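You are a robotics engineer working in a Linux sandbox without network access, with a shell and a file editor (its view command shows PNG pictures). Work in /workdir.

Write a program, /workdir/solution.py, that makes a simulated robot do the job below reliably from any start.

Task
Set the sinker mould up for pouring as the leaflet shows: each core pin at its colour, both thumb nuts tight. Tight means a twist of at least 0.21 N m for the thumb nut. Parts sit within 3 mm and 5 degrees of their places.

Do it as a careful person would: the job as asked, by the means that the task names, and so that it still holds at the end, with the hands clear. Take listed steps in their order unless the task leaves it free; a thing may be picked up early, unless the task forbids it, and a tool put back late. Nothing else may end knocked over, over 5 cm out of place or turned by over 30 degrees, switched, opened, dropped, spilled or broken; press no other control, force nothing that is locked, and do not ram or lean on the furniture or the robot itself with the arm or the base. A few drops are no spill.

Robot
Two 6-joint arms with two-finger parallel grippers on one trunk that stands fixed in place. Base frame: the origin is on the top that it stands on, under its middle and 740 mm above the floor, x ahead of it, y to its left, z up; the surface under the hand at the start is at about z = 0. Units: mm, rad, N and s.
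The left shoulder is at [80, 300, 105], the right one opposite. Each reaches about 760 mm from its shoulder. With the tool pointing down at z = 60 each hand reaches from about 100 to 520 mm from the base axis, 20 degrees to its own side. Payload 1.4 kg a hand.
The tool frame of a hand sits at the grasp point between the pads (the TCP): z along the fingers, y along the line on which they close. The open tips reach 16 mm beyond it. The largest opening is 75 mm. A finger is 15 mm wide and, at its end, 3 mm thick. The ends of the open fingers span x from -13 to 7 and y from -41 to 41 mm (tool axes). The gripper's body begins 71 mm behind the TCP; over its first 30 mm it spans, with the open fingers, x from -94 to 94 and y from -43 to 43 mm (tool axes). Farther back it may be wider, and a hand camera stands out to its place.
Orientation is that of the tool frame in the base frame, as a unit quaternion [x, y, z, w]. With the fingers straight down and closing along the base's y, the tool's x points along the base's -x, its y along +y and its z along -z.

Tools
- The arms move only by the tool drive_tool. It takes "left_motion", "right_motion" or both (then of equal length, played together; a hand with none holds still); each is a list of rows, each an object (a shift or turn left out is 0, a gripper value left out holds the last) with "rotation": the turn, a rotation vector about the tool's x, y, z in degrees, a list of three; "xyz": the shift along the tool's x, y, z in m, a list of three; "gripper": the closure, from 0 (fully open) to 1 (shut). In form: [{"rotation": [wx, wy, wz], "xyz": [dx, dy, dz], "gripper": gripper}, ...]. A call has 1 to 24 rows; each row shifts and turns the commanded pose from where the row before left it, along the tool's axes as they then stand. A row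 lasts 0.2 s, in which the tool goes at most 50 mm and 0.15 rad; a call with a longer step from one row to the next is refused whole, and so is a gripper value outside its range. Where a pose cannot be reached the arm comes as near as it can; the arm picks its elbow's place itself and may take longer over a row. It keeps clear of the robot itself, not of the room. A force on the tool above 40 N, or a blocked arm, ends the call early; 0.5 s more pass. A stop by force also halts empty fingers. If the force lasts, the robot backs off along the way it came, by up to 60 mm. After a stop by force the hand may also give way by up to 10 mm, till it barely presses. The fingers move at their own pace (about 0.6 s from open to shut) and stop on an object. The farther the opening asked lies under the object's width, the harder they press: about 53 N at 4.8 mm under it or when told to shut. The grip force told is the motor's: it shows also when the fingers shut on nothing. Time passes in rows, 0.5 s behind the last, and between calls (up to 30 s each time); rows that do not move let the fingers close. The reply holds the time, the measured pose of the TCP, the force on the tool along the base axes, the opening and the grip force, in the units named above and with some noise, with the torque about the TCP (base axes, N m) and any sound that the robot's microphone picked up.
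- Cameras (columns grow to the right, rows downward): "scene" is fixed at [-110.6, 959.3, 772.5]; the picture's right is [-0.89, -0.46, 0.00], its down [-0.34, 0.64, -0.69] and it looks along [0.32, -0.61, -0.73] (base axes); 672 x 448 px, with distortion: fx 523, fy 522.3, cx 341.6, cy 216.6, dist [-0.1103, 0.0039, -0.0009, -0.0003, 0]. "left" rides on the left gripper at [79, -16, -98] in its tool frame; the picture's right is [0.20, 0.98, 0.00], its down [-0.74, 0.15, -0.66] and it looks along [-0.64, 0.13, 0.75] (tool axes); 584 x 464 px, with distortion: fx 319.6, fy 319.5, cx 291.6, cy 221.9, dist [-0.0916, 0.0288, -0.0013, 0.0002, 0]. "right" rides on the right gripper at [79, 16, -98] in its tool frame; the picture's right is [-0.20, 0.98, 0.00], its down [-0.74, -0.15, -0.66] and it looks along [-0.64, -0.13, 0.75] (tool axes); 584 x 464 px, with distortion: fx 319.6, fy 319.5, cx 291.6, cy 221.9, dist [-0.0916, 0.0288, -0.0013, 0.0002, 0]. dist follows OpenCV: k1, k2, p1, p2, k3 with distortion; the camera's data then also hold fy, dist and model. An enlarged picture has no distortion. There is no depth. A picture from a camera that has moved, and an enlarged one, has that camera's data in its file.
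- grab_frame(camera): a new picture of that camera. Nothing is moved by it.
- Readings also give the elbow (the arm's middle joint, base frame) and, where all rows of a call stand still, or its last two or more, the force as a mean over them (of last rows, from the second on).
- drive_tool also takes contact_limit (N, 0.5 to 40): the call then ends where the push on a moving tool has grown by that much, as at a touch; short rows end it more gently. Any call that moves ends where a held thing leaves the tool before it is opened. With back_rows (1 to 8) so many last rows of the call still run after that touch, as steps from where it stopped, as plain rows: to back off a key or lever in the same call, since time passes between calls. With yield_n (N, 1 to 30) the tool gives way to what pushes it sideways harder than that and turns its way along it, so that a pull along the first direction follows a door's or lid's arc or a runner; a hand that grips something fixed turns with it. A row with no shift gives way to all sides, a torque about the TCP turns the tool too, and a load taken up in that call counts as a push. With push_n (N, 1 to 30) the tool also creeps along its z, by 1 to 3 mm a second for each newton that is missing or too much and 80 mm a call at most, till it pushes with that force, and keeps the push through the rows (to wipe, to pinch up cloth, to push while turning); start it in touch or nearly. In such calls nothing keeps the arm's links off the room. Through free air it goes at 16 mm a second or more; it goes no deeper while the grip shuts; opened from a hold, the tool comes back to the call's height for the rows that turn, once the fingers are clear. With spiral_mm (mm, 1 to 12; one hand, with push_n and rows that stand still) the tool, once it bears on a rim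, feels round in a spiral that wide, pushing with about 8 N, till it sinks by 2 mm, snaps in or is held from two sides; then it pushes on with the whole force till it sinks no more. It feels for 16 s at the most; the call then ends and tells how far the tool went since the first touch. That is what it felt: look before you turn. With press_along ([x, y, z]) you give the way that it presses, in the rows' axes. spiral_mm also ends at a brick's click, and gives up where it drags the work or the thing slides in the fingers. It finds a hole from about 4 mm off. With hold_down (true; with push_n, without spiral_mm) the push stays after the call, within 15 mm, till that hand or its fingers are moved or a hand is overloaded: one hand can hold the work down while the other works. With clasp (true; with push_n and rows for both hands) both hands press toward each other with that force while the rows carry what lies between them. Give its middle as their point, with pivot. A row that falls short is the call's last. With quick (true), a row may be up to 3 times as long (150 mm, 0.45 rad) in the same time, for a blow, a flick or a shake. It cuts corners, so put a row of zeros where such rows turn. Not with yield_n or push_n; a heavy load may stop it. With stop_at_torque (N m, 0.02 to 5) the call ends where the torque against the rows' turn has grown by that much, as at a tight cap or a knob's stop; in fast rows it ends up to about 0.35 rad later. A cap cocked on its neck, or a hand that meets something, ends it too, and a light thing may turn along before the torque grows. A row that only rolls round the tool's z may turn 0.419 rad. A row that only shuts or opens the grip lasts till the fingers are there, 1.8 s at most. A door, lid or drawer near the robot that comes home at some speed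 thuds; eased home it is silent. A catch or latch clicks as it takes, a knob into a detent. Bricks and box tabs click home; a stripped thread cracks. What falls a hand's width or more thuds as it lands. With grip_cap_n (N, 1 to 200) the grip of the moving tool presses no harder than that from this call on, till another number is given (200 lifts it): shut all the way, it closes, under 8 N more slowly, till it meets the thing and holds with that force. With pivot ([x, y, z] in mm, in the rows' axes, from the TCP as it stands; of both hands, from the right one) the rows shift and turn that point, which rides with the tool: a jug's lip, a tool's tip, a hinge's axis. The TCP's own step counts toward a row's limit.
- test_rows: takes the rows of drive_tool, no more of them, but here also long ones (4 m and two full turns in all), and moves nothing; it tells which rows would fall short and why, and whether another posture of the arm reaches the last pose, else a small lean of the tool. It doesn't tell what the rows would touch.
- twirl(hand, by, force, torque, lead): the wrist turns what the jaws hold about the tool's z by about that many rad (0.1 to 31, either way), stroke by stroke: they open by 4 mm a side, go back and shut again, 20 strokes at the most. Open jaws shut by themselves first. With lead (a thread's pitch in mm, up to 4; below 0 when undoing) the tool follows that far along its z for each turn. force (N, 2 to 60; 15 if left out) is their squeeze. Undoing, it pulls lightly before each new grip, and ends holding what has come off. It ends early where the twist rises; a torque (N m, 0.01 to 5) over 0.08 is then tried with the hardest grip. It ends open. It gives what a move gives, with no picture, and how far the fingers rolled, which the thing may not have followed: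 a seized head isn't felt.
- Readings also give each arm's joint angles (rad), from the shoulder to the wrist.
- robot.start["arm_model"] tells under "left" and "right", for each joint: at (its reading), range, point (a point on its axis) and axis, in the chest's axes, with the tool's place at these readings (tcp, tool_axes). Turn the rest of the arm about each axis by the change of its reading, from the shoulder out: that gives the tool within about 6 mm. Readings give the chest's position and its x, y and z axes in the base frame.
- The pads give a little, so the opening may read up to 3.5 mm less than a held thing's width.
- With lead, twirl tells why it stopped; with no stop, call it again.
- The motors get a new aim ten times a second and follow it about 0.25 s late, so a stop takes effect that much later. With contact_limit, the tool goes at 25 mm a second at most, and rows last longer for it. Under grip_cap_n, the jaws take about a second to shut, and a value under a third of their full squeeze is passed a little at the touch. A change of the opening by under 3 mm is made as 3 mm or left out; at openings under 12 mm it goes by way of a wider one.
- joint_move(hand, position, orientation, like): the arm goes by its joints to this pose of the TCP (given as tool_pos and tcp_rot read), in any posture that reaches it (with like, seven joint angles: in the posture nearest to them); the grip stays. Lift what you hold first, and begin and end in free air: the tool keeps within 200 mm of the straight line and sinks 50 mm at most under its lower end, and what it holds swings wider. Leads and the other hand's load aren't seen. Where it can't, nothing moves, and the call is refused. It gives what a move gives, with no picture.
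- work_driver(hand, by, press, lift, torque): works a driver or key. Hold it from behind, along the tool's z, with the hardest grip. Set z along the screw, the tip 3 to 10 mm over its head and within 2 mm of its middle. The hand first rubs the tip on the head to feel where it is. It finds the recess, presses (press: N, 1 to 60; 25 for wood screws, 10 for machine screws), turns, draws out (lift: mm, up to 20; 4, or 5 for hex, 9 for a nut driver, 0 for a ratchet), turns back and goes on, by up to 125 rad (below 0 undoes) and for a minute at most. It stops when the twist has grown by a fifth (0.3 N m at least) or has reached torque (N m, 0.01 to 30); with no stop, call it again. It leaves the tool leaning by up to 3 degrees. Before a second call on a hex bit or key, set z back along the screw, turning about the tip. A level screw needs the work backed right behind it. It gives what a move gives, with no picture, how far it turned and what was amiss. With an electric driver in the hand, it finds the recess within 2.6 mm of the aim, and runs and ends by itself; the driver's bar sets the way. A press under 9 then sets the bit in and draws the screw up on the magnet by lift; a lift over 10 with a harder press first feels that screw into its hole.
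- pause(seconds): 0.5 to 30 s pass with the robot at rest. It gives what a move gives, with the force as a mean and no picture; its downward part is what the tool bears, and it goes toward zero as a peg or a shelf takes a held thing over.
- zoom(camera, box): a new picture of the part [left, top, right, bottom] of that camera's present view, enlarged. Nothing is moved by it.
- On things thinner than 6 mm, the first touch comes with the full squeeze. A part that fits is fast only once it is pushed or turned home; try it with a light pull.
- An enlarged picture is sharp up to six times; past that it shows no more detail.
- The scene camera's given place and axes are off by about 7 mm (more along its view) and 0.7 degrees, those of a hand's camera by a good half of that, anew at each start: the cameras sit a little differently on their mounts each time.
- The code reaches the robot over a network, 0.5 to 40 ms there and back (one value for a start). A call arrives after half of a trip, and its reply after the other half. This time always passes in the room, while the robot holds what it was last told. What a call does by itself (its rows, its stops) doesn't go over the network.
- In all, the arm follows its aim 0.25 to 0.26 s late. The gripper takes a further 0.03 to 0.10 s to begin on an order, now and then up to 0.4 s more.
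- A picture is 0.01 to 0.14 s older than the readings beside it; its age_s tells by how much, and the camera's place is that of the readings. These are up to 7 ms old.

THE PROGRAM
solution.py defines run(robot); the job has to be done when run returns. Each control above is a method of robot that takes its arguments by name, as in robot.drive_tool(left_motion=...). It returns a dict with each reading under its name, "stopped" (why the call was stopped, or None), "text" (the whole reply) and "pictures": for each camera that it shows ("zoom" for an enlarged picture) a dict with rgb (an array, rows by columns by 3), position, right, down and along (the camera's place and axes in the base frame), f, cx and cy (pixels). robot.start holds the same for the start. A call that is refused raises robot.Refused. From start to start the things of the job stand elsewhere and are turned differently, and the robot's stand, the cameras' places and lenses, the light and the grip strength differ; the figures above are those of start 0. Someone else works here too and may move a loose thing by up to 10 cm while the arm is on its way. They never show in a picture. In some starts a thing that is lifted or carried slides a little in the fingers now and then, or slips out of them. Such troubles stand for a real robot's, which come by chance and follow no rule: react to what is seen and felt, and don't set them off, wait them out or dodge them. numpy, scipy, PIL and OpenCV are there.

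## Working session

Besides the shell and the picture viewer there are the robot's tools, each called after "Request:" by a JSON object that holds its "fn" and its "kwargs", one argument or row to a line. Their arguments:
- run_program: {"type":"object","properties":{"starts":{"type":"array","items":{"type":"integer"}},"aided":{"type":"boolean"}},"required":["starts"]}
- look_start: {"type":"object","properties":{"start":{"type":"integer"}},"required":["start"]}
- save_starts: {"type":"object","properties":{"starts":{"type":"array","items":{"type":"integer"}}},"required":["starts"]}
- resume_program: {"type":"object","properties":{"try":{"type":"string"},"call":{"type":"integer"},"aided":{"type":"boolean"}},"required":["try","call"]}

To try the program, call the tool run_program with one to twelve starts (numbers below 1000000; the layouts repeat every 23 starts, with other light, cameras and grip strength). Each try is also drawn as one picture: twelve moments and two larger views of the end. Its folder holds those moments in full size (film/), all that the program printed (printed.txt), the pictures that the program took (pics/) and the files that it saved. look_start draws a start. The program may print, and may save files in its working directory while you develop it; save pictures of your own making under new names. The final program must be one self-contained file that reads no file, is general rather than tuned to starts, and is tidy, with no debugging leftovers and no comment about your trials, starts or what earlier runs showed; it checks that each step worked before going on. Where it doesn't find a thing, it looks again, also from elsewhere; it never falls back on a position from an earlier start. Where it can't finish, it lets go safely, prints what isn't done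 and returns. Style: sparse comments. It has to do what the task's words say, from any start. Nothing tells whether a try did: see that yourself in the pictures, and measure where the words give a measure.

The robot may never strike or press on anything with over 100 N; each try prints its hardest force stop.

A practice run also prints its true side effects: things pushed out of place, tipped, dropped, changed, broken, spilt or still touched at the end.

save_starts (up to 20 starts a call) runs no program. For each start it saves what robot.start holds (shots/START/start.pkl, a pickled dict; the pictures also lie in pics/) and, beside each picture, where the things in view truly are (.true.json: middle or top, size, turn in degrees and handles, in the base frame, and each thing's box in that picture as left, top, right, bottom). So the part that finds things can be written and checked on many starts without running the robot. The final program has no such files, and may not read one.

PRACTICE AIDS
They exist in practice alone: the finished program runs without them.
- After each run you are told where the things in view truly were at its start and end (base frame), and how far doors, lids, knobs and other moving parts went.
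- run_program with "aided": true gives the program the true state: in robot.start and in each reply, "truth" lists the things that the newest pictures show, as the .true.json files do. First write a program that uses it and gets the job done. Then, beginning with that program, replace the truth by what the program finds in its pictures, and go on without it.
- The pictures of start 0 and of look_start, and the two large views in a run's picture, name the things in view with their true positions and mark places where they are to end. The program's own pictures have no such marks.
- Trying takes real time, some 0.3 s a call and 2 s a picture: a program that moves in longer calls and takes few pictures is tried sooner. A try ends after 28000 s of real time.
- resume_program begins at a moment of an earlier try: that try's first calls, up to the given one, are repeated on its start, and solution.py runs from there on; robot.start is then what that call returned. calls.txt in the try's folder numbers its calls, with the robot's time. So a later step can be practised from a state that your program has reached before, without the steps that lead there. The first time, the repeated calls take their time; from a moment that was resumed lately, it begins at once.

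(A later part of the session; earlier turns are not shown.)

```bash
cd /workdir; cat src/40_world.py; cat tmp/why.py; cat tmp/off.py
```

```text
# ---------------------------------------------------------------- room to move

CELL = 10.
GRID = np.dstack(np.meshgrid(np.arange(-250, 761, CELL), np.arange(-950, 951, CELL), 0., indexing='ij'))
LEVELS = (0, 10, 20, 30, 45, 60, 80, 100, 130, 160, 200, 240, 300)
UNSEEN = 500.
SLACKS = (0, 1, 12)  # how far the map is taken to overstate things, as other ways run out


class World:
    """The known things, and a map of how high anything else may stand."""

    def __init__(self):
        self.things = [Thing('stand', np.eye(4))]
        x, y = GRID[..., 0], GRID[..., 1]
        self.height = np.where((x > 0) & (x < 640) & (abs(y) < 400),
                               np.clip(2 * (x - 425), 170, 280), UNSEEN)
        self.bare = np.zeros(x.shape, bool)
        self.surveyed = False
        self.shunned = []  # poses of the tool at which there was trouble
        self.fields = {}

    def named(self, *names):
        return [thing for thing in self.things if thing.name in names]

    def loose(self, name):
        return sorted((t for t in self.named(name) if not t.placed), key=lambda t: -t.score)

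    def likely(self, name):
        things = self.loose(name)
        return [t for t in things if t.score > things[0].score - 0.15]

    def forget(self, *things):
        self.things = [thing for thing in self.things if thing not in things]

    def thin_out(self, name):
        """Forgets the poorest finds of a kind, of which there are more than there can be."""
        missing = KINDS[name].count - sum(t.placed for t in self.named(name))
        self.forget(*self.loose(name)[missing + (missing > 0 and name in ROUND):])

    def fixtures(self, but=None):
        """The solids of the large things."""
        return [(t, box) for t in self.named('mould', 'top', *BOARDS) if t is not but for box in t.kind.solids]

    def levels(self, spot, thing=None):
        """The heights of what a thing at that spot might rest on."""
        tops = [(0., -1.)] + [(t.at[2] + box[2] + box[5], beside(apply(inv(t.T), spot), box))
                              for t, box in self.fixtures(thing)]
        floor = max(z for z, outside in tops if outside < 0 and z < 11)
        return [z for z, outside in tops if outside < 10 and z >= floor]

    def carve(self, view):
        """Lowers the map to the rays that end on wood or on a known thing."""
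        shade = view.shade_map()
        free = cv2.medianBlur(has_tint(shade, 'brown').astype(np.uint8), 3)
        for thing in self.things:
            for box in thing.kind.solids:
                view.paint(free, np.minimum(apply(thing.T, hull(box)), (np.inf, np.inf, 70)), 8, 1)
        room = cv2.distanceTransform(np.pad(free[1:-1, 1:-1], 1), cv2.DIST_L2, 3)
        # The fixed camera may see in under a leaning leaflet.
        trusted = (GRID[..., 0] < 420) | (view.camera != 'scene')
        for z in LEVELS:
            points = GRID + z * UP
            clear = sample(room, view.project(points)) > 6 * view.scale(points)
            self.height[clear & trusted & view.steep(points) & (self.height > z)] = z
        uv = view.project(GRID)
        self.bare |= view.shows(uv) & view.steep(GRID) & has_tint(sample(shade, uv), 'wood')
        self.fields = {}

    def heights(self, bold):
        """The map with the leaflets leaning back; if bold, with all else sloping like them."""
        x, clear = GRID[..., 0], self.height == 0
        foot = ndimage.minimum_filter1d(np.where(clear, x, 415).max(0), 5)
        slope = np.where((x > foot) & clear.any(0), 2 * (x - foot), UNSEEN)
        if bold:
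            slope = np.minimum(slope, 2 * ndimage.distance_transform_edt(~clear, CELL)) - 15
        heights = np.where(x < 640, np.minimum(self.height, slope), self.height)
        if not self.surveyed and not self.named('peg board'):
            # The map cannot show anything as thin as the stem on that board.
            for mould in self.named('mould'):
                heights = np.maximum(heights, 165 * (norm(GRID - mould.at) > 240))
        return heights

    def gaps_to_map(self, balls, slack):
        bold = slack > 0
        if bold not in self.fields:
            above = (np.arange(UNSEEN // CELL + 4) + 0.5) * CELL > self.heights(bold)[..., None]
            self.fields[bold] = ndimage.distance_transform_edt(above, CELL)
        cells = (balls[:, :3] - GRID[0, 0] - UP * CELL / 2) / CELL
        gaps = ndimage.map_coordinates(self.fields[bold], cells.T, order=1, mode='nearest')
        return gaps - balls[:, 3] + slack


class Room:
    """Measures how far an arm and its load keep from everything else."""

    def __init__(self, world, arm, other, skip=(), slack=0.):
        self.world, self.arm, self.slack = world, arm, slack
        skip = [*skip, arm.load] + [t for t in world.named(*ROUND) if slack == SLACKS[-1] and not (t.sure or t.placed)]
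        boxes = [(shift(*-box[:3]) @ inv(thing.T), box) for thing in world.things
                 if thing not in skip for box in thing.kind.solids]
        self.frames, self.boxes = (np.array(column) for column in zip(*boxes))
        frames = other.frames(other.q)
        self.balls = np.vstack([POLE, arm_balls(frames), carry(frames[-1], ROUGH_HAND)])
        self.guarded = other.guarded(other.q)

    def gaps(self, balls, which=slice(None)):
        frames, boxes = self.frames[which], self.boxes[which, None]
        local = balls[:, :3] @ frames[:, :3, :3].transpose(0, 2, 1) + frames[:, None, :3, 3]
        out = abs(local) - boxes[..., 3:6]
        flat = out[..., :2] + boxes[..., 6:]
        side = norm(np.maximum(flat, 0)) + np.minimum(flat.max(-1), 0) - boxes[..., 6]
        return (np.hypot(np.maximum(side, 0), np.maximum(out[..., 2], 0))
                + np.minimum(np.maximum(side, out[..., 2]), 0) - balls[:, 3])

    def around(self, balls):
        """The least gap between these balls and anything that stands on the table."""
        middle = balls[:, :3].mean(0)
        bound = np.array([[*middle, (norm(balls[:, :3] - middle) + balls[:, 3]).max()]])
        near = self.gaps(bound)[:, 0] < 40
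        return min(self.gaps(balls, near).min(initial=40), self.world.gaps_to_map(balls, self.slack).min())

    def at(self, q, width, load=None):
        frames = self.arm.frames(q)
        hand = hand_balls(round(width))
        hand = carry(frames[-1], hand if load is None else np.vstack([hand, load]))
        limbs = arm_balls(frames)
        rough = np.vstack([limbs, carry(frames[-1], ROUGH_HAND)])
        return min(self.around(hand), self.around(limbs[-4:]), (hand[:, 2] - hand[:, 3]).min() * 2,
                   ball_gap(rough[2:], self.balls) + 15, self.to_guard(q, width) if rough[-5:, 0].min() < 260 else 40)

    def to_guard(self, q, width):
        hand = carry(self.arm.nominal(q), guarded_hand(self.arm.side, round(width)))
        return ball_gap(hand, np.vstack([self.guarded, self.arm.guarded(q)])) - 2


def ball_gap(a, b):
    return (norm(a[:, None, :3] - b[:, :3]) - a[:, 3:] - b[:, 3]).min()


def raised(arm, q, height):
    """A like posture with the TCP at that height, leaning outward where the wrist must."""
    q = q.copy()
    for _ in range(30):
        tcp = arm.tool(q)[:3, 3]
        if tcp[2] > height - 1:
            break
        J = arm.jacobian(q, tcp)[:, 1:4] * np.repeat([0.3, 1, 40], [2, 1, 3])[:, None]
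        J[:, 2] *= q[3] < JOINT_HIGH[3] - 0.06
        q[1:4] += np.linalg.solve(J.T @ J + 200 * np.eye(3), J[2] * min(height - tcp[2], 20))
        q = np.clip(q, JOINT_LOW + 0.04, JOINT_HIGH - 0.04)
    return q


def route(room, goal, width, margin):
    """A path of joint angles to the goal, as low as keeps the margin; or None."""
    arm = room.arm
    load = carry(arm.hold, balls_of(arm.load.kind)) if arm.load else None
    ends = [(arm.tool(q)[:3, 3], min(room.at(q, width, load) - 2, margin)) for q in (arm.q, goal)]

    def shortfall(q):
        tcp = arm.tool(q)[:3, 3]
        return min(margin, *(gap + 0.1 * norm(tcp - end) for end, gap in ends)) - room.at(q, width, load)

    paths = [[raised(arm, arm.q, z), raised(arm, goal, z), goal] for z in (0, 110, 150, 200, 260, 330)]
    folded = [np.r_[q[0], FOLDED[1:]] for q in (arm.q, goal)]
    paths += [[a, *via, b, goal] for a, b, _ in (paths[0], paths[4])
              for via in ([np.mean(folded, 0)], folded[:1], folded[1:], folded)]
    best, least = None, 0.6 * margin
    for path in paths:
        worst = max(map(shortfall, densified([arm.q, *path], 0.05)))
        if worst <= 0:
            return path
        if worst < least:
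            best, least = path, worst
    return best


exec(open('/workdir/tmp/off.py').read())
def parts(room,q,w):
    arm=room.arm; fr=arm.frames(q); hand=carry(fr[-1],hand_balls(round(w))); limbs=arm_balls(fr); rough=np.vstack([limbs,carry(fr[-1],ROUGH_HAND)])
    g=room.gaps(hand).min(1); i=g.argmin(); m=room.world.gaps_to_map(hand,room.slack)
    return f"things {g[i]:.1f}@{inv(room.frames[i])[:3,3].round()} map {m.min():.1f}@{hand[m.argmin()].round()} limbs {room.around(limbs[-4:]):.0f} other {ball_gap(rough[2:],room.balls)+15:.0f} floor {(hand[:,2]-hand[:,3]).min():.1f}"
def why(d,name,slack=12):
    j=job_of('/workdir/runs/'+d); t=j.world.loose(name)[0]; slot=[s for v in j.steps.values() for s in v if s.name==name][0]
    print(t.at,t.T[:3,2],[(a.name,a.q) for a in j.arms])
    for arm in j.arms:
        room=j.room(arm,[t],slack); g=KINDS[name].grasp
        for g in (g,replace(g,turn=np.pi) if name=='top' else replace(g,tilt=-g.tilt)):
          for lab,T,w in (('pick',t.T,g.opening),('goal',j.mould.T@slot.T,g.width+8)):
            tools=alike(name,T)@inv(g.hold); s,tool=min(((strain(arm,x),x) for x in tools),key=lambda r:r[0])
            print(arm.name,lab,round(s,1),parts(room,arm.joints(tool),w) if s<np.inf else '')
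    return j,t,slot
if __name__=='__main__' and len(sys.argv)>2: why(*sys.argv[1:])
import glob,json,pickle,sys,time
for f in sorted(glob.glob('/workdir/src/*.py')): exec(compile(open(f).read(),f,'exec'))
np.set_printoptions(precision=2,suppress=True,linewidth=190)
def pic(f):
    p=json.load(open(f[:-4]+'.json')); p['rgb']=cv2.imread(f)[...,::-1].copy(); return p
class Run:
    def __init__(s,d):
        s.d=d; s.L=pickle.load(open(d+'/log.pkl','rb')); s.pics={p['n']:p for p in s.L['pics']}
        fs=sorted(f for f in glob.glob(d+'/pics/*.png') if '/000_' not in f); fs.sort(key=lambda f:int(f.split('/')[-1].split('_')[0]))
        s.files=dict(zip(sorted(s.pics),fs))
        first=next(c[3] for c in s.L['calls'] if 'left_tool_pos' in c[3])
        class R: start=dict(first,pictures={c:pic(f'{d}/pics/000_{c}.png') for c in('scene','left','right')}); Refused=KeyError
        if 'start' in s.L: R.start.update(s.L['start'])
        s.robot=R(); s.rig=Rig(s.robot); s.eyes=Eyes(s.robot,s.rig); s.rig.errors[:]=s.L['errors']; [a.refit() for a in s.rig.arms.values()]; s.rig.first=s.L['first']; s.rig.cov=s.L['cov']
        s.things=[Thing(n,T,sc,None,p) for n,T,sc,p in s.L['things']]
    def view(s,n):
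        p=s.pics[n]; s.rig.errors[:]=p['errors']; [a.refit() for a in s.rig.arms.values()]
        for k,a in s.rig.arms.items(): a.q=p['q'][k]; a.width=p['width'][k]
        if p['camera'] in SIDES:
            a=s.rig.arms[p['camera']]; a.mount=inv(a.tool())@p['T']@inv(nudge(a.error[12:]))
        v=s.eyes.view(p['camera'],pic(s.files[n])); v.wood=p['wood']; v.n=n; return v
    def seeing(s,P,least=0):
        out=[]
        for n,p in s.pics.items():
            j=json.load(open(s.files[n][:-4]+'.json')); c=apply(inv(p['T']),P); uv=c[:2]/c[2]*j['f']+[j['cx'],j['cy']]
            if c[2]>0 and 60<uv[0]<520 and 60<uv[1]<400 and j['f']/c[2]>least: out.append((n,round(j['f']/c[2],1)))
        return out
def draw(v,shape,T,col=(0,255,0),im=None):
    im=v.rgb.copy() if im is None else im
    _,uv,_=v.trace(shape,T)
    for p,sh in zip(uv,v.shows(uv)):
        if abs(p).max()<5000: cv2.circle(im,tuple((p*8).round().astype(int)),8,col if sh else (255,0,255),-1,cv2.LINE_AA,3)
    return im
def save(ims,cols=3,sc=1,f='/workdir/tmp/m.png'):
    ims=[cv2.resize(i,None,fx=sc,fy=sc,interpolation=cv2.INTER_AREA) for i in ims]
    h=max(i.shape[0] for i in ims); w=max(i.shape[1] for i in ims); M=np.zeros((-(-len(ims)//cols)*h,min(cols,len(ims))*w,3),np.uint8)
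    for k,i in enumerate(ims): M[k//cols*h:k//cols*h+i.shape[0],k%cols*w:k%cols*w+i.shape[1]]=i
    cv2.imwrite(f,M[...,::-1])
def joint_log(r,name='left'):
    a=r.rig.arms[name]; T=None; out=[]
    for n,c,k,rep in r.L['calls']:
        if c=='joint_move' and k['hand']==name: T=pose(Rotation.from_quat(k['orientation']).as_matrix(),k['position']); Ts=[T]
        elif c=='drive_tool' and name+'_motion' in k and T is not None:
            Ts=[]
            for w in k[name+'_motion']: T=T@pose(rot(np.radians(w['rotation'])),np.array(w['xyz'])*1000); Ts.append(T)
        else: continue
        a.read(rep); out.append((n,np.array([solve_joints(a.side,inv(a.foot)@t) for t in Ts]),a.q.copy(),rep))
    return out
import re
def examined(d, names, least=0.0, cam=None):
    r=Run(d); out=[]
    for l in open(d+'/log.txt'):
        m=re.match(r'\[(\d+) .*examine (\w+) (\w+)\[(.*?)\] z\[(.*?)\] s(\S+) -> \w+\[(.*?)\] z\[(.*?)\] s(\S+)',l)
        if m and m[3] in names and float(m[9])>=least and (cam is None or m[2] in cam):
            f=lambda s:np.array(s.split(),float)
            mk=lambda p,z: pose(rot(np.cross(UP,unit(z))),p) if z[2]>.8 else lying(z,p)
            out.append((r,int(m[1]),m[3],mk(f(m[4]),f(m[5])),mk(f(m[7]),f(m[8])),float(m[9])))
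    return out
def job_of(d):
    r=Run(d); j=Job(r.robot); L=r.L
    j.rig.errors[:]=L['errors']; [a.refit() for a in j.arms]; j.rig.first=L['first']; j.rig.cov=L['cov']; j.rig.sightings=L['sightings']
    j.world.things=r.things; j.world.height=L['height']; j.world.bare=L['bare']; j.world.surveyed=True
    j.mould=j.world.named('mould')[0]; j.ready=[a for a in j.arms if j.rig.count(a.name)>=7]
    for a in j.arms:
        for c in L['calls'][::-1]:
            if a.name+'_joint angles' in c[3]: a.read(c[3]); break
    return j
```

```bash
cd /workdir; cat src/70_work.py
```

```text
# ---------------------------------------------------------------- handling parts

def toe(arm):
    """The point of the load that meets the mould, in the tool frame."""
    return apply(arm.hold, (0, 0, 30 if arm.load.name in COLOURS else -arm.load.kind.rest))


def holding(arm):
    return arm.load is not None and -4 < arm.width - arm.grasp.width < 2


def pinched(thing, hold, grasp):
    """A part's pose in the tool frame once the pads have centred and squared it."""
    R, middle = hold[:3, :3], apply(hold, (0, 0, grasp.along))
    if thing.name == 'top':
        R = rot(np.cross(R[:, 1], (0, np.sign(R[1, 1]), 0))) @ R
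    else:
        R = rot(np.cross(R[:, 2], unit(R[:, 2] * (1, 0, 1)))) @ R
    return pose(R, middle * (1, 0, 1)) @ shift(0, 0, -grasp.along)


class Carrier(Scout):
    """Finds, picks up, carries and puts down parts."""

    @contextmanager
    def attempt(self, tool):
        """A pose of the tool at which there is trouble is shunned from then on."""
        try:
            yield
        except Trouble:
            self.world.shunned.append(tool)
            raise

    def work_area(self):
        return np.exp(-norm((SPOTS - apply(self.mould.T, (-50, -20, 0))) / (330, 380, 1)) ** 4)

    def lose(self, thing):
        """Forgets where a part was, and looks for it round there."""
        self.world.forget(thing)
        self.spilt |= thing.span[:, 2].max() > 30 and norm(thing.at - self.mould.at) < 200
        self.search(np.exp(-(norm(SPOTS - thing.at * (1, 1, 0)) / 140) ** 4), [thing.name], 3)

    def look_for(self, name):
        self.search(self.work_area(), [name], 7)
        if not self.world.loose(name):
            for arm in self.arms:
                with suppress(Trouble):
                    self.calibrate(arm)
            self.search(self.work_area() ** 0.25, [name], 9)
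        if not self.world.loose(name):
            raise Trouble(f'no {name} is to be seen')

    def choose(self, slots):
        """The easiest part to take to one of these places: the part, the place and the plan."""
        pairs = [(thing, slot) for slot in slots for thing in self.world.likely(slot.name)]
        pairs = [pair for pair in pairs if pair[0].sure] or pairs
        for slack in SLACKS:
            planners = [Planner(self, thing, self.mould.T @ slot.T, slack) for thing, slot in pairs]
            plans = [planner.direct(planner.thing.T) for planner in planners]
            for i, planner in enumerate(planners):
                least = min(plan.cost for plan in plans)
                if least > 9 and (plan := planner.by_stop(least)).room:
                    plans[i] = plan
            plan, pair = min(zip(plans, pairs), key=lambda option: option[0].cost)
            if plan.room:
                return *pair, plan
        self.lose(pairs[0][0])
        raise Trouble(f'there is no way to take the {pairs[0][0].name}')

    def approach(self, slots):
        """Brings an open hand over a part for one of these places, and sees that it is there."""
        for _ in range(8):
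            for name in {slot.name for slot in slots}:
                if not any(thing.sure for thing in self.world.loose(name)):
                    self.look_for(name)
            thing, slot, plan = self.choose(slots)
            arm = plan.room.arm
            if arm not in self.ready:
                self.calibrate(arm)
                continue
            self.rest(self.other(arm))
            with self.attempt(plan.pick):
                self.go(arm, above(arm, plan.pick, 45), plan.grasp.opening, plan.room.slack)
                if self.still_there(thing, plan, 20):
                    arm.settle(arm.tool(above(arm, plan.pick, 17)), plan.grasp.pinch, 1.2)
                    if not self.eyes.finder(arm.name).steep(thing.at, 0.5) or self.still_there(thing, plan, 6):
                        return thing, slot, plan
        raise Trouble(f'the {slots[0].name} is not where it was seen')

    def still_there(self, thing, plan, reach):
        """Looks at the part under the hand and fits the plan to it; tells whether that still holds."""
        arm = plan.room.arm
        seen = self.examine(arm.name, thing, reach)
        if not (seen.plain or thing.sure and seen.score > 0.36 and norm(seen.at - thing.at) < 4):
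            self.world.shunned.append(plan.pick)
            self.rise(arm, 30)
            self.lose(thing)
            return False
        planned, hold = plan.pick, plan.grasp.hold
        allowed = crowding(plan.room, planned, plan.grasp) + 2
        if reach > 10 and any(norm(board.at - thing.at) < 170 for board in self.world.named(*BOARDS)):
            self.refit_boards(self.eyes.wide(arm.name))
            plan.room = self.room(arm, [thing], plan.room.slack)
        thing.T = min(alike(thing.name, seen.T), key=lambda T: rows_between(planned, T @ inv(hold)))
        thing.score, plan.pick = max(thing.score, seen.score), thing.T @ inv(hold)
        off = between(planned, plan.pick)
        return (norm(off[:3]) < reach and norm(off[3:]) < 0.3 and strain(arm, plan.pick) < np.inf
                and crowding(plan.room, plan.pick, plan.grasp) < allowed)

    def rise(self, arm, lift):
        tool = arm.tool(np.clip(arm.q, JOINT_LOW + 0.036, JOINT_HIGH - 0.036))
        arm.follow([above(arm, tool, z) for z in np.linspace(0, lift, 6)[1:]], 0.22)

    def pick(self, thing, plan):
        arm = plan.room.arm
        with self.attempt(plan.pick):
            if arm.glide(plan.pick, plan.grasp.pinch, 0.1)[2] > 3:
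                raise Trouble(f'the fingers do not get down to the {thing.name}')
            arm.grip(0, grip_cap_n=7)
            arm.grip(0, grip_cap_n=200)
            arm.load, arm.grasp, arm.origin = thing, plan.grasp, thing.T
            arm.hold = pinched(thing, inv(arm.tool()) @ thing.T, plan.grasp)
            self.see_load(arm, lifted=False)
        self.rise(arm, 45)

    def see_load(self, arm, lifted=True):
        """Measures how the part sits in the fingers; once lifted, it may have slid."""
        thing, tool = arm.load, arm.tool()
        if not holding(arm):
            raise Trouble(f'the {thing.name} is not in the fingers')
        thing.T = tool @ arm.hold
        view = self.view_of(arm.name, thing, 10)
        ways = freedoms(tool @ shift(*arm.grasp.pinch), thing.at)

        def look(play, reach):
            # The pads square a pin better than its shaft can be told from a groove.
            play = np.multiply(play, (1, 0.2, 1, 0.02, 1, 0.02) if thing.name in COLOURS else 1)
            return locate(view, thing.name, thing.T, (ways * play) @ (ways * play).T, reach, shape=thing.kind.shape)
        seen = look((3, 1, 0.5, 0.008, 0.01, 0.012), 4)
        if lifted:
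            slid = look((1.5, 0.3, 4, 0.008, 0.1, 0.012), 8)
            handicap = -0.03 if thing.name in ROUND else 0.08
            if norm(seen.at - thing.at) > 0.7 or slid.score > seen.score + handicap:
                seen = slid
        if seen.score > 0.35:
            thing.T, arm.hold = seen.T, inv(tool) @ seen.T
        return seen

    def hover(self, arm, goal, lift):
        """Carries the load to over its goal; gives the goal turned as the hand holds it."""
        thing = arm.load
        for slack in np.repeat(SLACKS, 2):
            _, tool = best_tool(self.room(arm, slack=slack), thing.name, shift(0, 0, 2) @ goal,
                                replace(arm.grasp, play=8), hold=arm.hold)
            if tool is not None:
                with suppress(Trouble), self.attempt(tool):
                    self.go(arm, above(arm, tool, lift + 15), slack=slack)
                    arm.follow([above(arm, tool, lift - 2)], 0.25)
                    return shift(0, 0, -2) @ tool @ arm.hold
                if arm.drift == np.inf or not holding(arm):
                    break
        raise Trouble(f'there is no way to set the {thing.name} down')

    def let_go(self, arm, play):
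        thing, arm.load = arm.load, None
        thing.T = arm.tool() @ arm.hold
        arm.relax()
        arm.grip(max(13, arm.grasp.width + play))
        self.rise(arm, 45)

    def lay_down(self, arm, place):
        thing = arm.load
        place = self.hover(arm, place, 15)
        self.see_load(arm)
        tool = place @ inv(arm.hold)
        with self.attempt(tool):
            arm.settle(shift(0, 0, 5) @ tool, arm.hold[:3, 3], 1.5)
            arm.glide(tool, arm.hold[:3, 3], 0.05, 0.015, 1.5)
        self.let_go(arm, 15)
        thing.T = place

    def fetch(self, slots):
        """Picks up a part in a grasp that can take it to one of these places."""
        for _ in range(5):
            thing, slot, plan = self.approach(slots)
            self.pick(thing, plan)
            if plan.grasp.aside:
                self.put_aside(plan.room.arm)
            elif plan.stop is None:
                return plan.room.arm, slot
            else:
                self.lay_down(plan.room.arm, plan.stop)
        raise Trouble(f'the {thing.name} cannot be brought round')

    def put_aside(self, arm):
        """Puts the load down where it is easy to take again. A dowel held aslant is stood on its end."""
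        def options():
            for place in free_places(room, thing, thing.upright or standing, tcp):
                again = best_tool(room, thing.name, place, thing.kind.grasp, 6)[0]
                tips = product((0.1, 0.16), SPINS[::2]) if standing else [(0, 0)]
                for tip, spin in tips if again < 6 else ():
                    T = shift(0, 0, 3 * tip) @ place @ pose(rz(spin) @ ry(tip))
                    cost, tool = best_tool(room, thing.name, T, replace(arm.grasp, play=18), 16, arm.hold)
                    if tool is not None:
                        yield cost + again + 25 * tip + norm(T[:3, 3] - tcp) / 100, T

        self.rise(arm, max(10, 90 - arm.tool()[2, 3]))
        thing, tcp = arm.load, arm.tool()[:3, 3]
        standing = thing.name == 'dowel' and arm.grasp.aside
        room = self.room(arm, slack=1)
        _, place = min(islice(options(), 100), key=lambda option: option[0], default=(0, arm.origin))
        if place is arm.origin:
            self.world.shunned.append(place @ inv(arm.hold))
        self.lay_down(arm, place)

    def lower(self, arm):
        """Sets the load down on whatever is under it."""
        thing = arm.load
        thing.T = arm.tool() @ arm.hold
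        drop = thing.span[:, 2].min() - max(self.world.levels(thing.at, thing))
        arm.follow(arm.line_to(shift(0, 0, -drop) @ arm.tool()), 0.1)
        self.let_go(arm, 15)

    def free_hands(self):
        """After a mishap: puts down what is held, and lifts the hands off the work."""
        for put_down, arm in product([self.put_aside] * 3 + [self.lower] * 2, self.arms):
            with suppress(Trouble):
                if arm.drift == np.inf:
                    arm.regain()
                if holding(arm):
                    put_down(arm)
                elif arm.load or arm.tool()[2, 3] < 100:
                    thing, arm.load = arm.load, None
                    arm.grip(min(OPEN, arm.width + 8))
                    self.rise(arm, max(10, 110 - arm.tool()[2, 3]))
                    if thing:
                        thing.T = arm.tool() @ arm.hold
                        self.lose(thing)
```

```bash
cd /workdir; cat src/80_job.py
```

```text
# ---------------------------------------------------------------- the job

# Steps along and across the camera's view, which is least sure of depth.
TAPS = sorted(1.2 * np.array(list(product(range(3, -4, -1), (-1, 0, 1), [0]))), key=lambda p: norm(p * (1, 1.8, 1)))
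SHAFT = np.array([(0, 0, 22), (0, 0, 70)])
NUT = KINDS['nut'].grasp
TIGHT, FIRM = 0.45, 0.34  # N m as read, of which the joints' friction takes up to 0.1


def in_groove(T, place, within=(1.3, 2.3, 3.5)):
    """Whether a pin at T, in the mould's frame, lies in its place."""
    off = apply(T, SHAFT) - apply(place, SHAFT)
    return np.all(abs(off) < within)


def excess(T, slot):
    """How far a part at T, in the mould's frame, stands over its place."""
    return Thing(slot.name, T).span[:, 2].max() - slot.span[:, 2].max()


def seated(T, slot):
    if slot.name in COLOURS:
        return in_groove(T, slot.T)
    return excess(T, slot) < {'dowel': 1.4, 'top': 1.8, 'spacer': 3, 'nut': 2.2}[slot.name]


def nearest(arm, arc):
    return np.argmin([abs(q[5] - arm.q[5]) for q in arc])


def leaflet(colours):
    """The places of each step's parts, in the mould's frame."""
    return {'dowels': [Thing('dowel', shift(*hole, 27)) for hole in HOLES],
            'core pins': [Thing(colour, lying((0, 1, 0), (x, -45, PARTING))) for colour, x in zip(colours, GROOVES)],
            'top half': [Thing('top', shift(0, 0, 34))],
            'spacers': [Thing('spacer', shift(*stud, 47)) for stud in STUDS],
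            'thumb nuts': [Thing('nut', shift(*stud, 59.5)) for stud in STUDS]}


class Job(Carrier):
    def __init__(self, robot):
        super().__init__(robot)
        self.steps = leaflet(COLOURS)

    def survey(self):
        for arm in self.arms:
            self.rest(arm)
        self.find_mould()
        self.calibrate(min(self.arms, key=lambda arm: norm(arm.foot[:3, 3] - apply(self.mould.T, (-60, 0, 0)))))
        self.search(self.work_area(), PARTS + BOARDS, 6)
        self.world.surveyed = True
        self.steps = leaflet(self.read_marks())

    def read_marks(self):
        """The colours of the marks, in the order of the grooves."""
        spots = [apply(self.mould.T, frame(x - 6, x + 6, -71, -68, 8.4, 2)[:, :3]) for x in GROOVES]
        arm, votes = self.ready[0], np.zeros((3, 3))
        for _ in range(6):
            view = self.hide_things(self.eyes.close(arm.name, np.vstack(spots), 40), self.world.named(*COLOURS))
            for i, points in enumerate(spots):
                if view.sees(points).mean() > 0.4:
                    votes[i] += [has_tint(view.shade(points), colour) for colour in COLOURS]
            *_, second, best = sorted((votes[range(3), order].sum(), order) for order in permutations(range(3)))
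            if best[0] > second[0] and (votes[range(3), best[1]] > 0).sum() > 1:
                return [COLOURS[i] for i in best[1]]
            self.rest(self.other(arm))
            self.go_to_best(arm, lambda finder: finder.sees(np.vstack(spots)).all()
                            * unit(finder.eye - spots[1][0]) @ self.mould.T[:3, :3] @ (0, -0.4, 1))
        raise Trouble('the colour marks cannot be read')

    def mould_here(self, arm):
        """The mould's pose by this arm's readings in its present posture."""
        if arm.load:
            arm.load.T = arm.tool() @ arm.hold
        view = self.eyes.wide(arm.name)
        seen = self.see_mould(view, 0.3)
        if seen and seen.score > 0.7 and not arm.load and not self.shut:
            self.sight(view, seen)
            return arm.camera() @ inv(view.T) @ seen.T
        return seen.T if seen else self.mould.T

    def line_up(self, arm, place, height):
        """Brings the load to that height over its place; gives the tool's pose at the place."""
        self.see_load(arm)
        for turn in range(3):
            tool = self.mould_here(arm) @ place @ inv(arm.hold)
            miss = apply(arm.tool(), toe(arm)) - apply(tool, toe(arm)) - height * UP
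            if turn and norm(miss * (1, 1, 0.3)) < 0.6:
                break
            arm.settle(shift(0, 0, height) @ tool, toe(arm), 0.6)
        return tool

    def pass_catch(self, arm, tool, height):
        """Lowers the load past that height; taps round the place where it catches."""
        for i, tap in enumerate(TAPS):
            aside = shift(*rz(heading(arm.camera()[:3, 2])) @ tap)
            goal = shift(0, 0, height - 5.5) @ aside @ tool
            if i:
                arm.glide(shift(0, 0, 9) @ goal, toe(arm), 0.1)
                arm.settle(shift(0, 0, 9) @ goal, toe(arm), 0.6)
            miss = arm.glide(goal, toe(arm), 0.08)[2]
            if arm.load.name == 'dowel':
                passed = arm.press(goal, toe(arm), 9 + i / 3)[2] < miss - 0.5
            else:
                passed = miss < 2
            if passed:
                return aside @ tool
        raise Trouble(f'the {arm.load.name} does not go in')

    def press_in(self, arm, slot, tool):
        """Presses a dowel into its hole, and sees that it has not just slid in the fingers."""
        if arm.press(tool, toe(arm), 15)[2] > 0.5:
            arm.press(tool, toe(arm), 21)
        arm.relax()
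        T = self.see_placed(arm, arm.load, slot)
        arm.hold = inv(arm.tool()) @ arm.load.T
        if excess(T, slot) > 6:
            raise Trouble('the dowel does not go in')

    def bed_pin(self, arm, place):
        for _ in range(5):
            arm.glide(self.line_up(arm, place, 4.5), toe(arm), 0.05, 0.015, press=1.5)
            self.see_load(arm)
            if in_groove(inv(self.mould_here(arm)) @ arm.load.T, place, (0.8, 1.4, 3.2)):
                return

    def insert(self, arm, slot, place):
        name, catches = slot.name, slot.kind.catches
        if name in COLOURS:
            self.bed_pin(arm, place)
            return
        tool = self.line_up(arm, place, catches[0] + 3)
        for height in catches:
            tool = self.pass_catch(arm, tool, height)
        if name == 'nut':
            self.start_thread(arm, tool @ arm.hold)
        elif name == 'dowel':
            self.press_in(arm, slot, tool)
        elif not any(arm.press(tool, toe(arm), force)[2] < 4.5 for force in (5, 9)):
            raise Trouble(f'the {name} does not go down')

    def arc(self, arm, T, hold, least=4):
        """The longest run of postures that turn a nut at T clockwise."""
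        room = self.room(arm, [t for t in self.world.named('nut', 'spacer') if norm(t.at - T[:3, 3]) < 40], 1)
        runs = [[]]
        for spin in np.arange(0, -11, -0.12):
            q = arm.joints(T @ pose(rz(spin)) @ inv(hold))
            if q is not None and abs(q[5]) < 1.9 and room.at(q, 48) > 10:
                runs[-1].append(q)
            else:
                runs.append([])
        arc = max(runs, key=len)
        if len(arc) < least:
            raise Trouble('there is no room to turn the nut')
        return arc

    def turner(self, arm, slot):
        """Brings the other arm to a nut if this one has too short a stroke there; gives the arm."""
        def stroke(arm):
            return len(self.arc(arm, self.mould.T @ slot.T, NUT.hold, 0))

        if stroke(arm) < 18:
            self.rest(arm)
            arm = max(self.arms, key=stroke)
            self.calibrate(arm)
            self.look_over(arm, [slot])
        return arm

    def turn_to(self, arm, arc, index, pace):
        here = nearest(arm, arc)
        arm.follow([arc[i] for i in np.linspace(here, index, abs(here - index) + 1).round().astype(int)], pace)

    def start_thread(self, arm, T):
        arc = self.arc(arm, shift(0, 0, 7) @ T, arm.hold)
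        arm.grip(0, grip_cap_n=12)
        arm.follow(arc[nearest(arm, arc):], 0.6, press=3)

    def set_in(self, arm, slot):
        """Inserts the load and lets it go. What has caught or fallen there is left for a look."""
        try:
            goal = self.hover(arm, self.mould.T @ slot.T, slot.kind.catches[0] + 12)
            with self.attempt(goal @ inv(arm.hold)):
                self.insert(arm, slot, inv(self.mould.T) @ goal)
        except Trouble:
            arm.regain()
            off = between(self.mould.T @ slot.T, arm.tool() @ arm.hold)
            depth = slot.kind.catches[0] - off[2]
            caught = depth > {'dowel': 10, 'nut': 4}.get(slot.name, np.inf)
            if norm(off[:2]) > 10 or depth < -8 or holding(arm) and not caught:
                raise
        self.let_go(arm, 9)

    def see_placed(self, arm, thing, slot):
        """Looks at a part that should be at its place; gives its pose in the mould's frame."""
        mould = self.mould_here(arm)
        if slot.name in COLOURS:
            expected, doubt, turns = mould @ slot.T, spread(3, 0.6, 0.02, 0.05), (-0.06, -0.03, 0, 0.03, 0.06)
        else:
            expected, doubt, turns = mould @ shift(0, 0, 2) @ slot.T, spread(0.4, 5, 0.005, 0.005), (0,)
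        view = self.view_of(arm.name, Thing(slot.name, expected), 14)
        seen = locate(view, slot.name, expected, doubt, 7, turns, dowel_head if slot.name == 'dowel' else None)
        T = inv(mould) @ seen.T
        least = 0.62 if slot.name == 'dowel' and not arm.load else 0.45
        if seen.score < least or norm((T[:3, 3] - slot.at)[:2]) > 2.5 or excess(T, slot) < -2.5:
            raise Trouble(f'the {slot.name} is not at its place')
        thing.T = seen.T
        return T

    def look_over(self, arm, slots):
        """Goes to another posture from which the hand sees these places well."""
        points = apply(self.mould.T, np.vstack([slot.span for slot in slots]))
        self.go_to_best(arm, lambda finder: finder.sees(points).all() * finder.scale(points).min()
                        * finder.sees(apply(self.mould.T, MOULD_SPAN)).mean())

    def push_home(self, arm, thing, force):
        """Presses on a dowel's head with the shut fingertips."""
        end = (1, 0, TIP)
        head = shift(*apply(thing.T, (0, 0, 14)))
        _, tool = best_tool(self.room(arm, [thing], 1), 'dowel', head, Grasp(0, end, play=0))
        if tool is None:
            raise Trouble('there is no way to press on the dowel')
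        self.go(arm, above(arm, tool, 30), 0, 1)
        arm.settle(shift(0, 0, 4) @ tool, end, 0.7)
        arm.glide(shift(0, 0, -2) @ tool, end, 0.05, 0.01)
        arm.press(shift(0, 0, -2) @ tool, end, force)
        self.rise(arm, 35)
        arm.grip(thing.kind.grasp.opening)

    def stroke(self, arm, arc):
        """Turns a nut along the arc with a grip that can slip; tells whether it ran freely."""
        self.turn_to(arm, arc, 0, 0.9)
        arm.grip(0, grip_cap_n=16)
        ran = False
        with suppress(Trouble):
            arm.follow(arc, 0.7, press=1.5, stop_at_torque=0.12)
            arm.relax()
            ran = True
        arm.grip(NUT.opening)
        if arm.drift > 300:
            arm.regain()
        return ran

    def wring(self, arm, arc):
        """Twists a nut with the full grip; gives the twist that it has borne."""
        index = max(0, len(arc) // 2 - 3)
        self.turn_to(arm, arc, index, 0.9)
        arm.settle(arm.tool(arc[index]), NUT.pinch, 1.)
        arm.grip(0, grip_cap_n=10)
        arm.grip(0, grip_cap_n=200)
        arm.relax()
        start, turn, twists = arm.tool(), 0., [0.] * 4
        while np.mean(twists[-4:]) < TIGHT and len(twists) < 60:
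            turn += np.clip(TIGHT + 0.07 - arm.twist, -0.1, 0.25) / 10
            got = arm.wring(start, turn)
            twists.append(arm.twist)
            if got > min(0.7, abs(arc[-1][5] - arc[index][5]) - 0.1):
                break
        arm.relax()
        arm.grip(NUT.opening)
        return np.mean(twists[-4:])

    def tighten(self, arm, thing, slot):
        """Runs a nut down its stud stroke by stroke, and twists it tight."""
        arc = self.arc(arm, shift(*thing.at[:2], slot.at[2]), NUT.hold)
        self.go(arm, above(arm, arm.tool(arc[nearest(arm, arc)]), 35), NUT.opening, 1)
        heights = [excess(self.see_placed(arm, thing, slot), slot)]
        arc = self.arc(arm, shift(*thing.at[:2], slot.at[2]), NUT.hold)
        arm.glide(arm.tool(arc[nearest(arm, arc)]), NUT.pinch)
        low, twists = heights[0] < 1.2, [0.]
        for _ in range(200 // len(arc) * 4):
            if low:
                twists.append(self.wring(arm, arc))
                if twists[-1] >= TIGHT or min(twists[-2:]) >= FIRM:
                    self.rise(arm, 45)
                    return
            ran = self.stroke(arm, arc)
            heights.append(excess(self.see_placed(arm, thing, slot), slot))
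            low = heights[-1] < 2.2 and (not ran or heights[-2] - heights[-1] < 0.25)
        raise Trouble('the nut does not come tight')

    def finish(self, arm, thing, slot):
        """Sees that a part sits in its place; sends a dowel or a nut home."""
        there = False
        for force in (28, 34, 38, 44, 44):
            try:
                T, there = self.see_placed(arm, thing, slot), True
                if slot.name == 'nut':
                    self.tighten(arm, thing, slot)
                elif slot.name == 'dowel' and not seated(T, slot):
                    self.push_home(arm, thing, force)
                else:
                    return seated(T, slot)
                if seated(self.see_placed(arm, thing, slot), slot):
                    return True
            except Trouble:
                self.free_hands()
            self.look_over(arm, [slot])
        if there:
            raise Impasse(f'a {slot.name} does not go home')
        self.lose(thing)
        raise Trouble(f'the {slot.name} is not at its place')

    def check_pins(self):
        """Sees that no core pin has been pushed out of its groove."""
        def stays(slot):
            with suppress(Trouble):
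                return in_groove(self.see_placed(arm, copy(slot), slot), slot.T, (1.5, 2.6, 4))

        arm, slots = self.ready[0], self.steps['core pins']
        self.rest(self.other(arm))
        for _ in range(3):
            self.look_over(arm, slots)
            slots = [slot for slot in slots if not stays(slot)]
            if not slots:
                return
        for slot in slots:
            for thing in (slot, *self.world.named(slot.name)):
                thing.placed = False
        raise Trouble('a core pin has left its groove')

    def confirm(self, arm, thing, slot):
        if slot.name == 'nut':
            arm = self.turner(arm, slot)
        if not self.finish(arm, thing, slot):
            raise Trouble(f'the {slot.name} does not sit right')
        thing.T, thing.placed, slot.placed = self.mould.T @ slot.T, True, True
        self.world.thin_out(slot.name)

    def uncover(self):
        """Takes off a top half that lies on the mould but not in its place."""
        if not self.world.named('top'):
            self.look_for('top')
        for top in self.world.loose('top'):
            if top.at[2] > 13 and norm(top.at - self.mould.at) < 130:
                self.put_aside(self.fetch([Thing('top', inv(self.mould.T) @ top.T)])[0])

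    def install(self, slots):
        """Puts a part in one of these places."""
        self.uncover()
        if slots[0].name == 'top':
            self.check_pins()
        arm, slot = self.fetch(slots)
        thing = arm.load
        self.set_in(arm, slot)
        self.confirm(arm, thing, slot)

    def undone(self):
        return [step for step, slots in self.steps.items() if not all(slot.placed for slot in slots)]

    def assemble(self):
        mishaps = []
        while undone := self.undone():
            try:
                self.install([slot for slot in self.steps[undone[0]] if not slot.placed])
            except Trouble as trouble:
                mishaps.append((undone[0], str(trouble)))
                if mishaps.count(mishaps[-1]) > 5 or len(mishaps) > 30:
                    raise
                self.free_hands()
                if any(arm.load for arm in self.arms):
                    raise

    def work(self):
        try:
            self.survey()
            self.assemble()
            print('The mould is set up.')
        except (Trouble, Impasse) as reason:
            print(f'Not done: {", ".join(self.undone())} ({reason}).')
            self.free_hands()
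        for arm in self.arms:
            self.rest(arm)


def run(robot):
    Job(robot).work()
```

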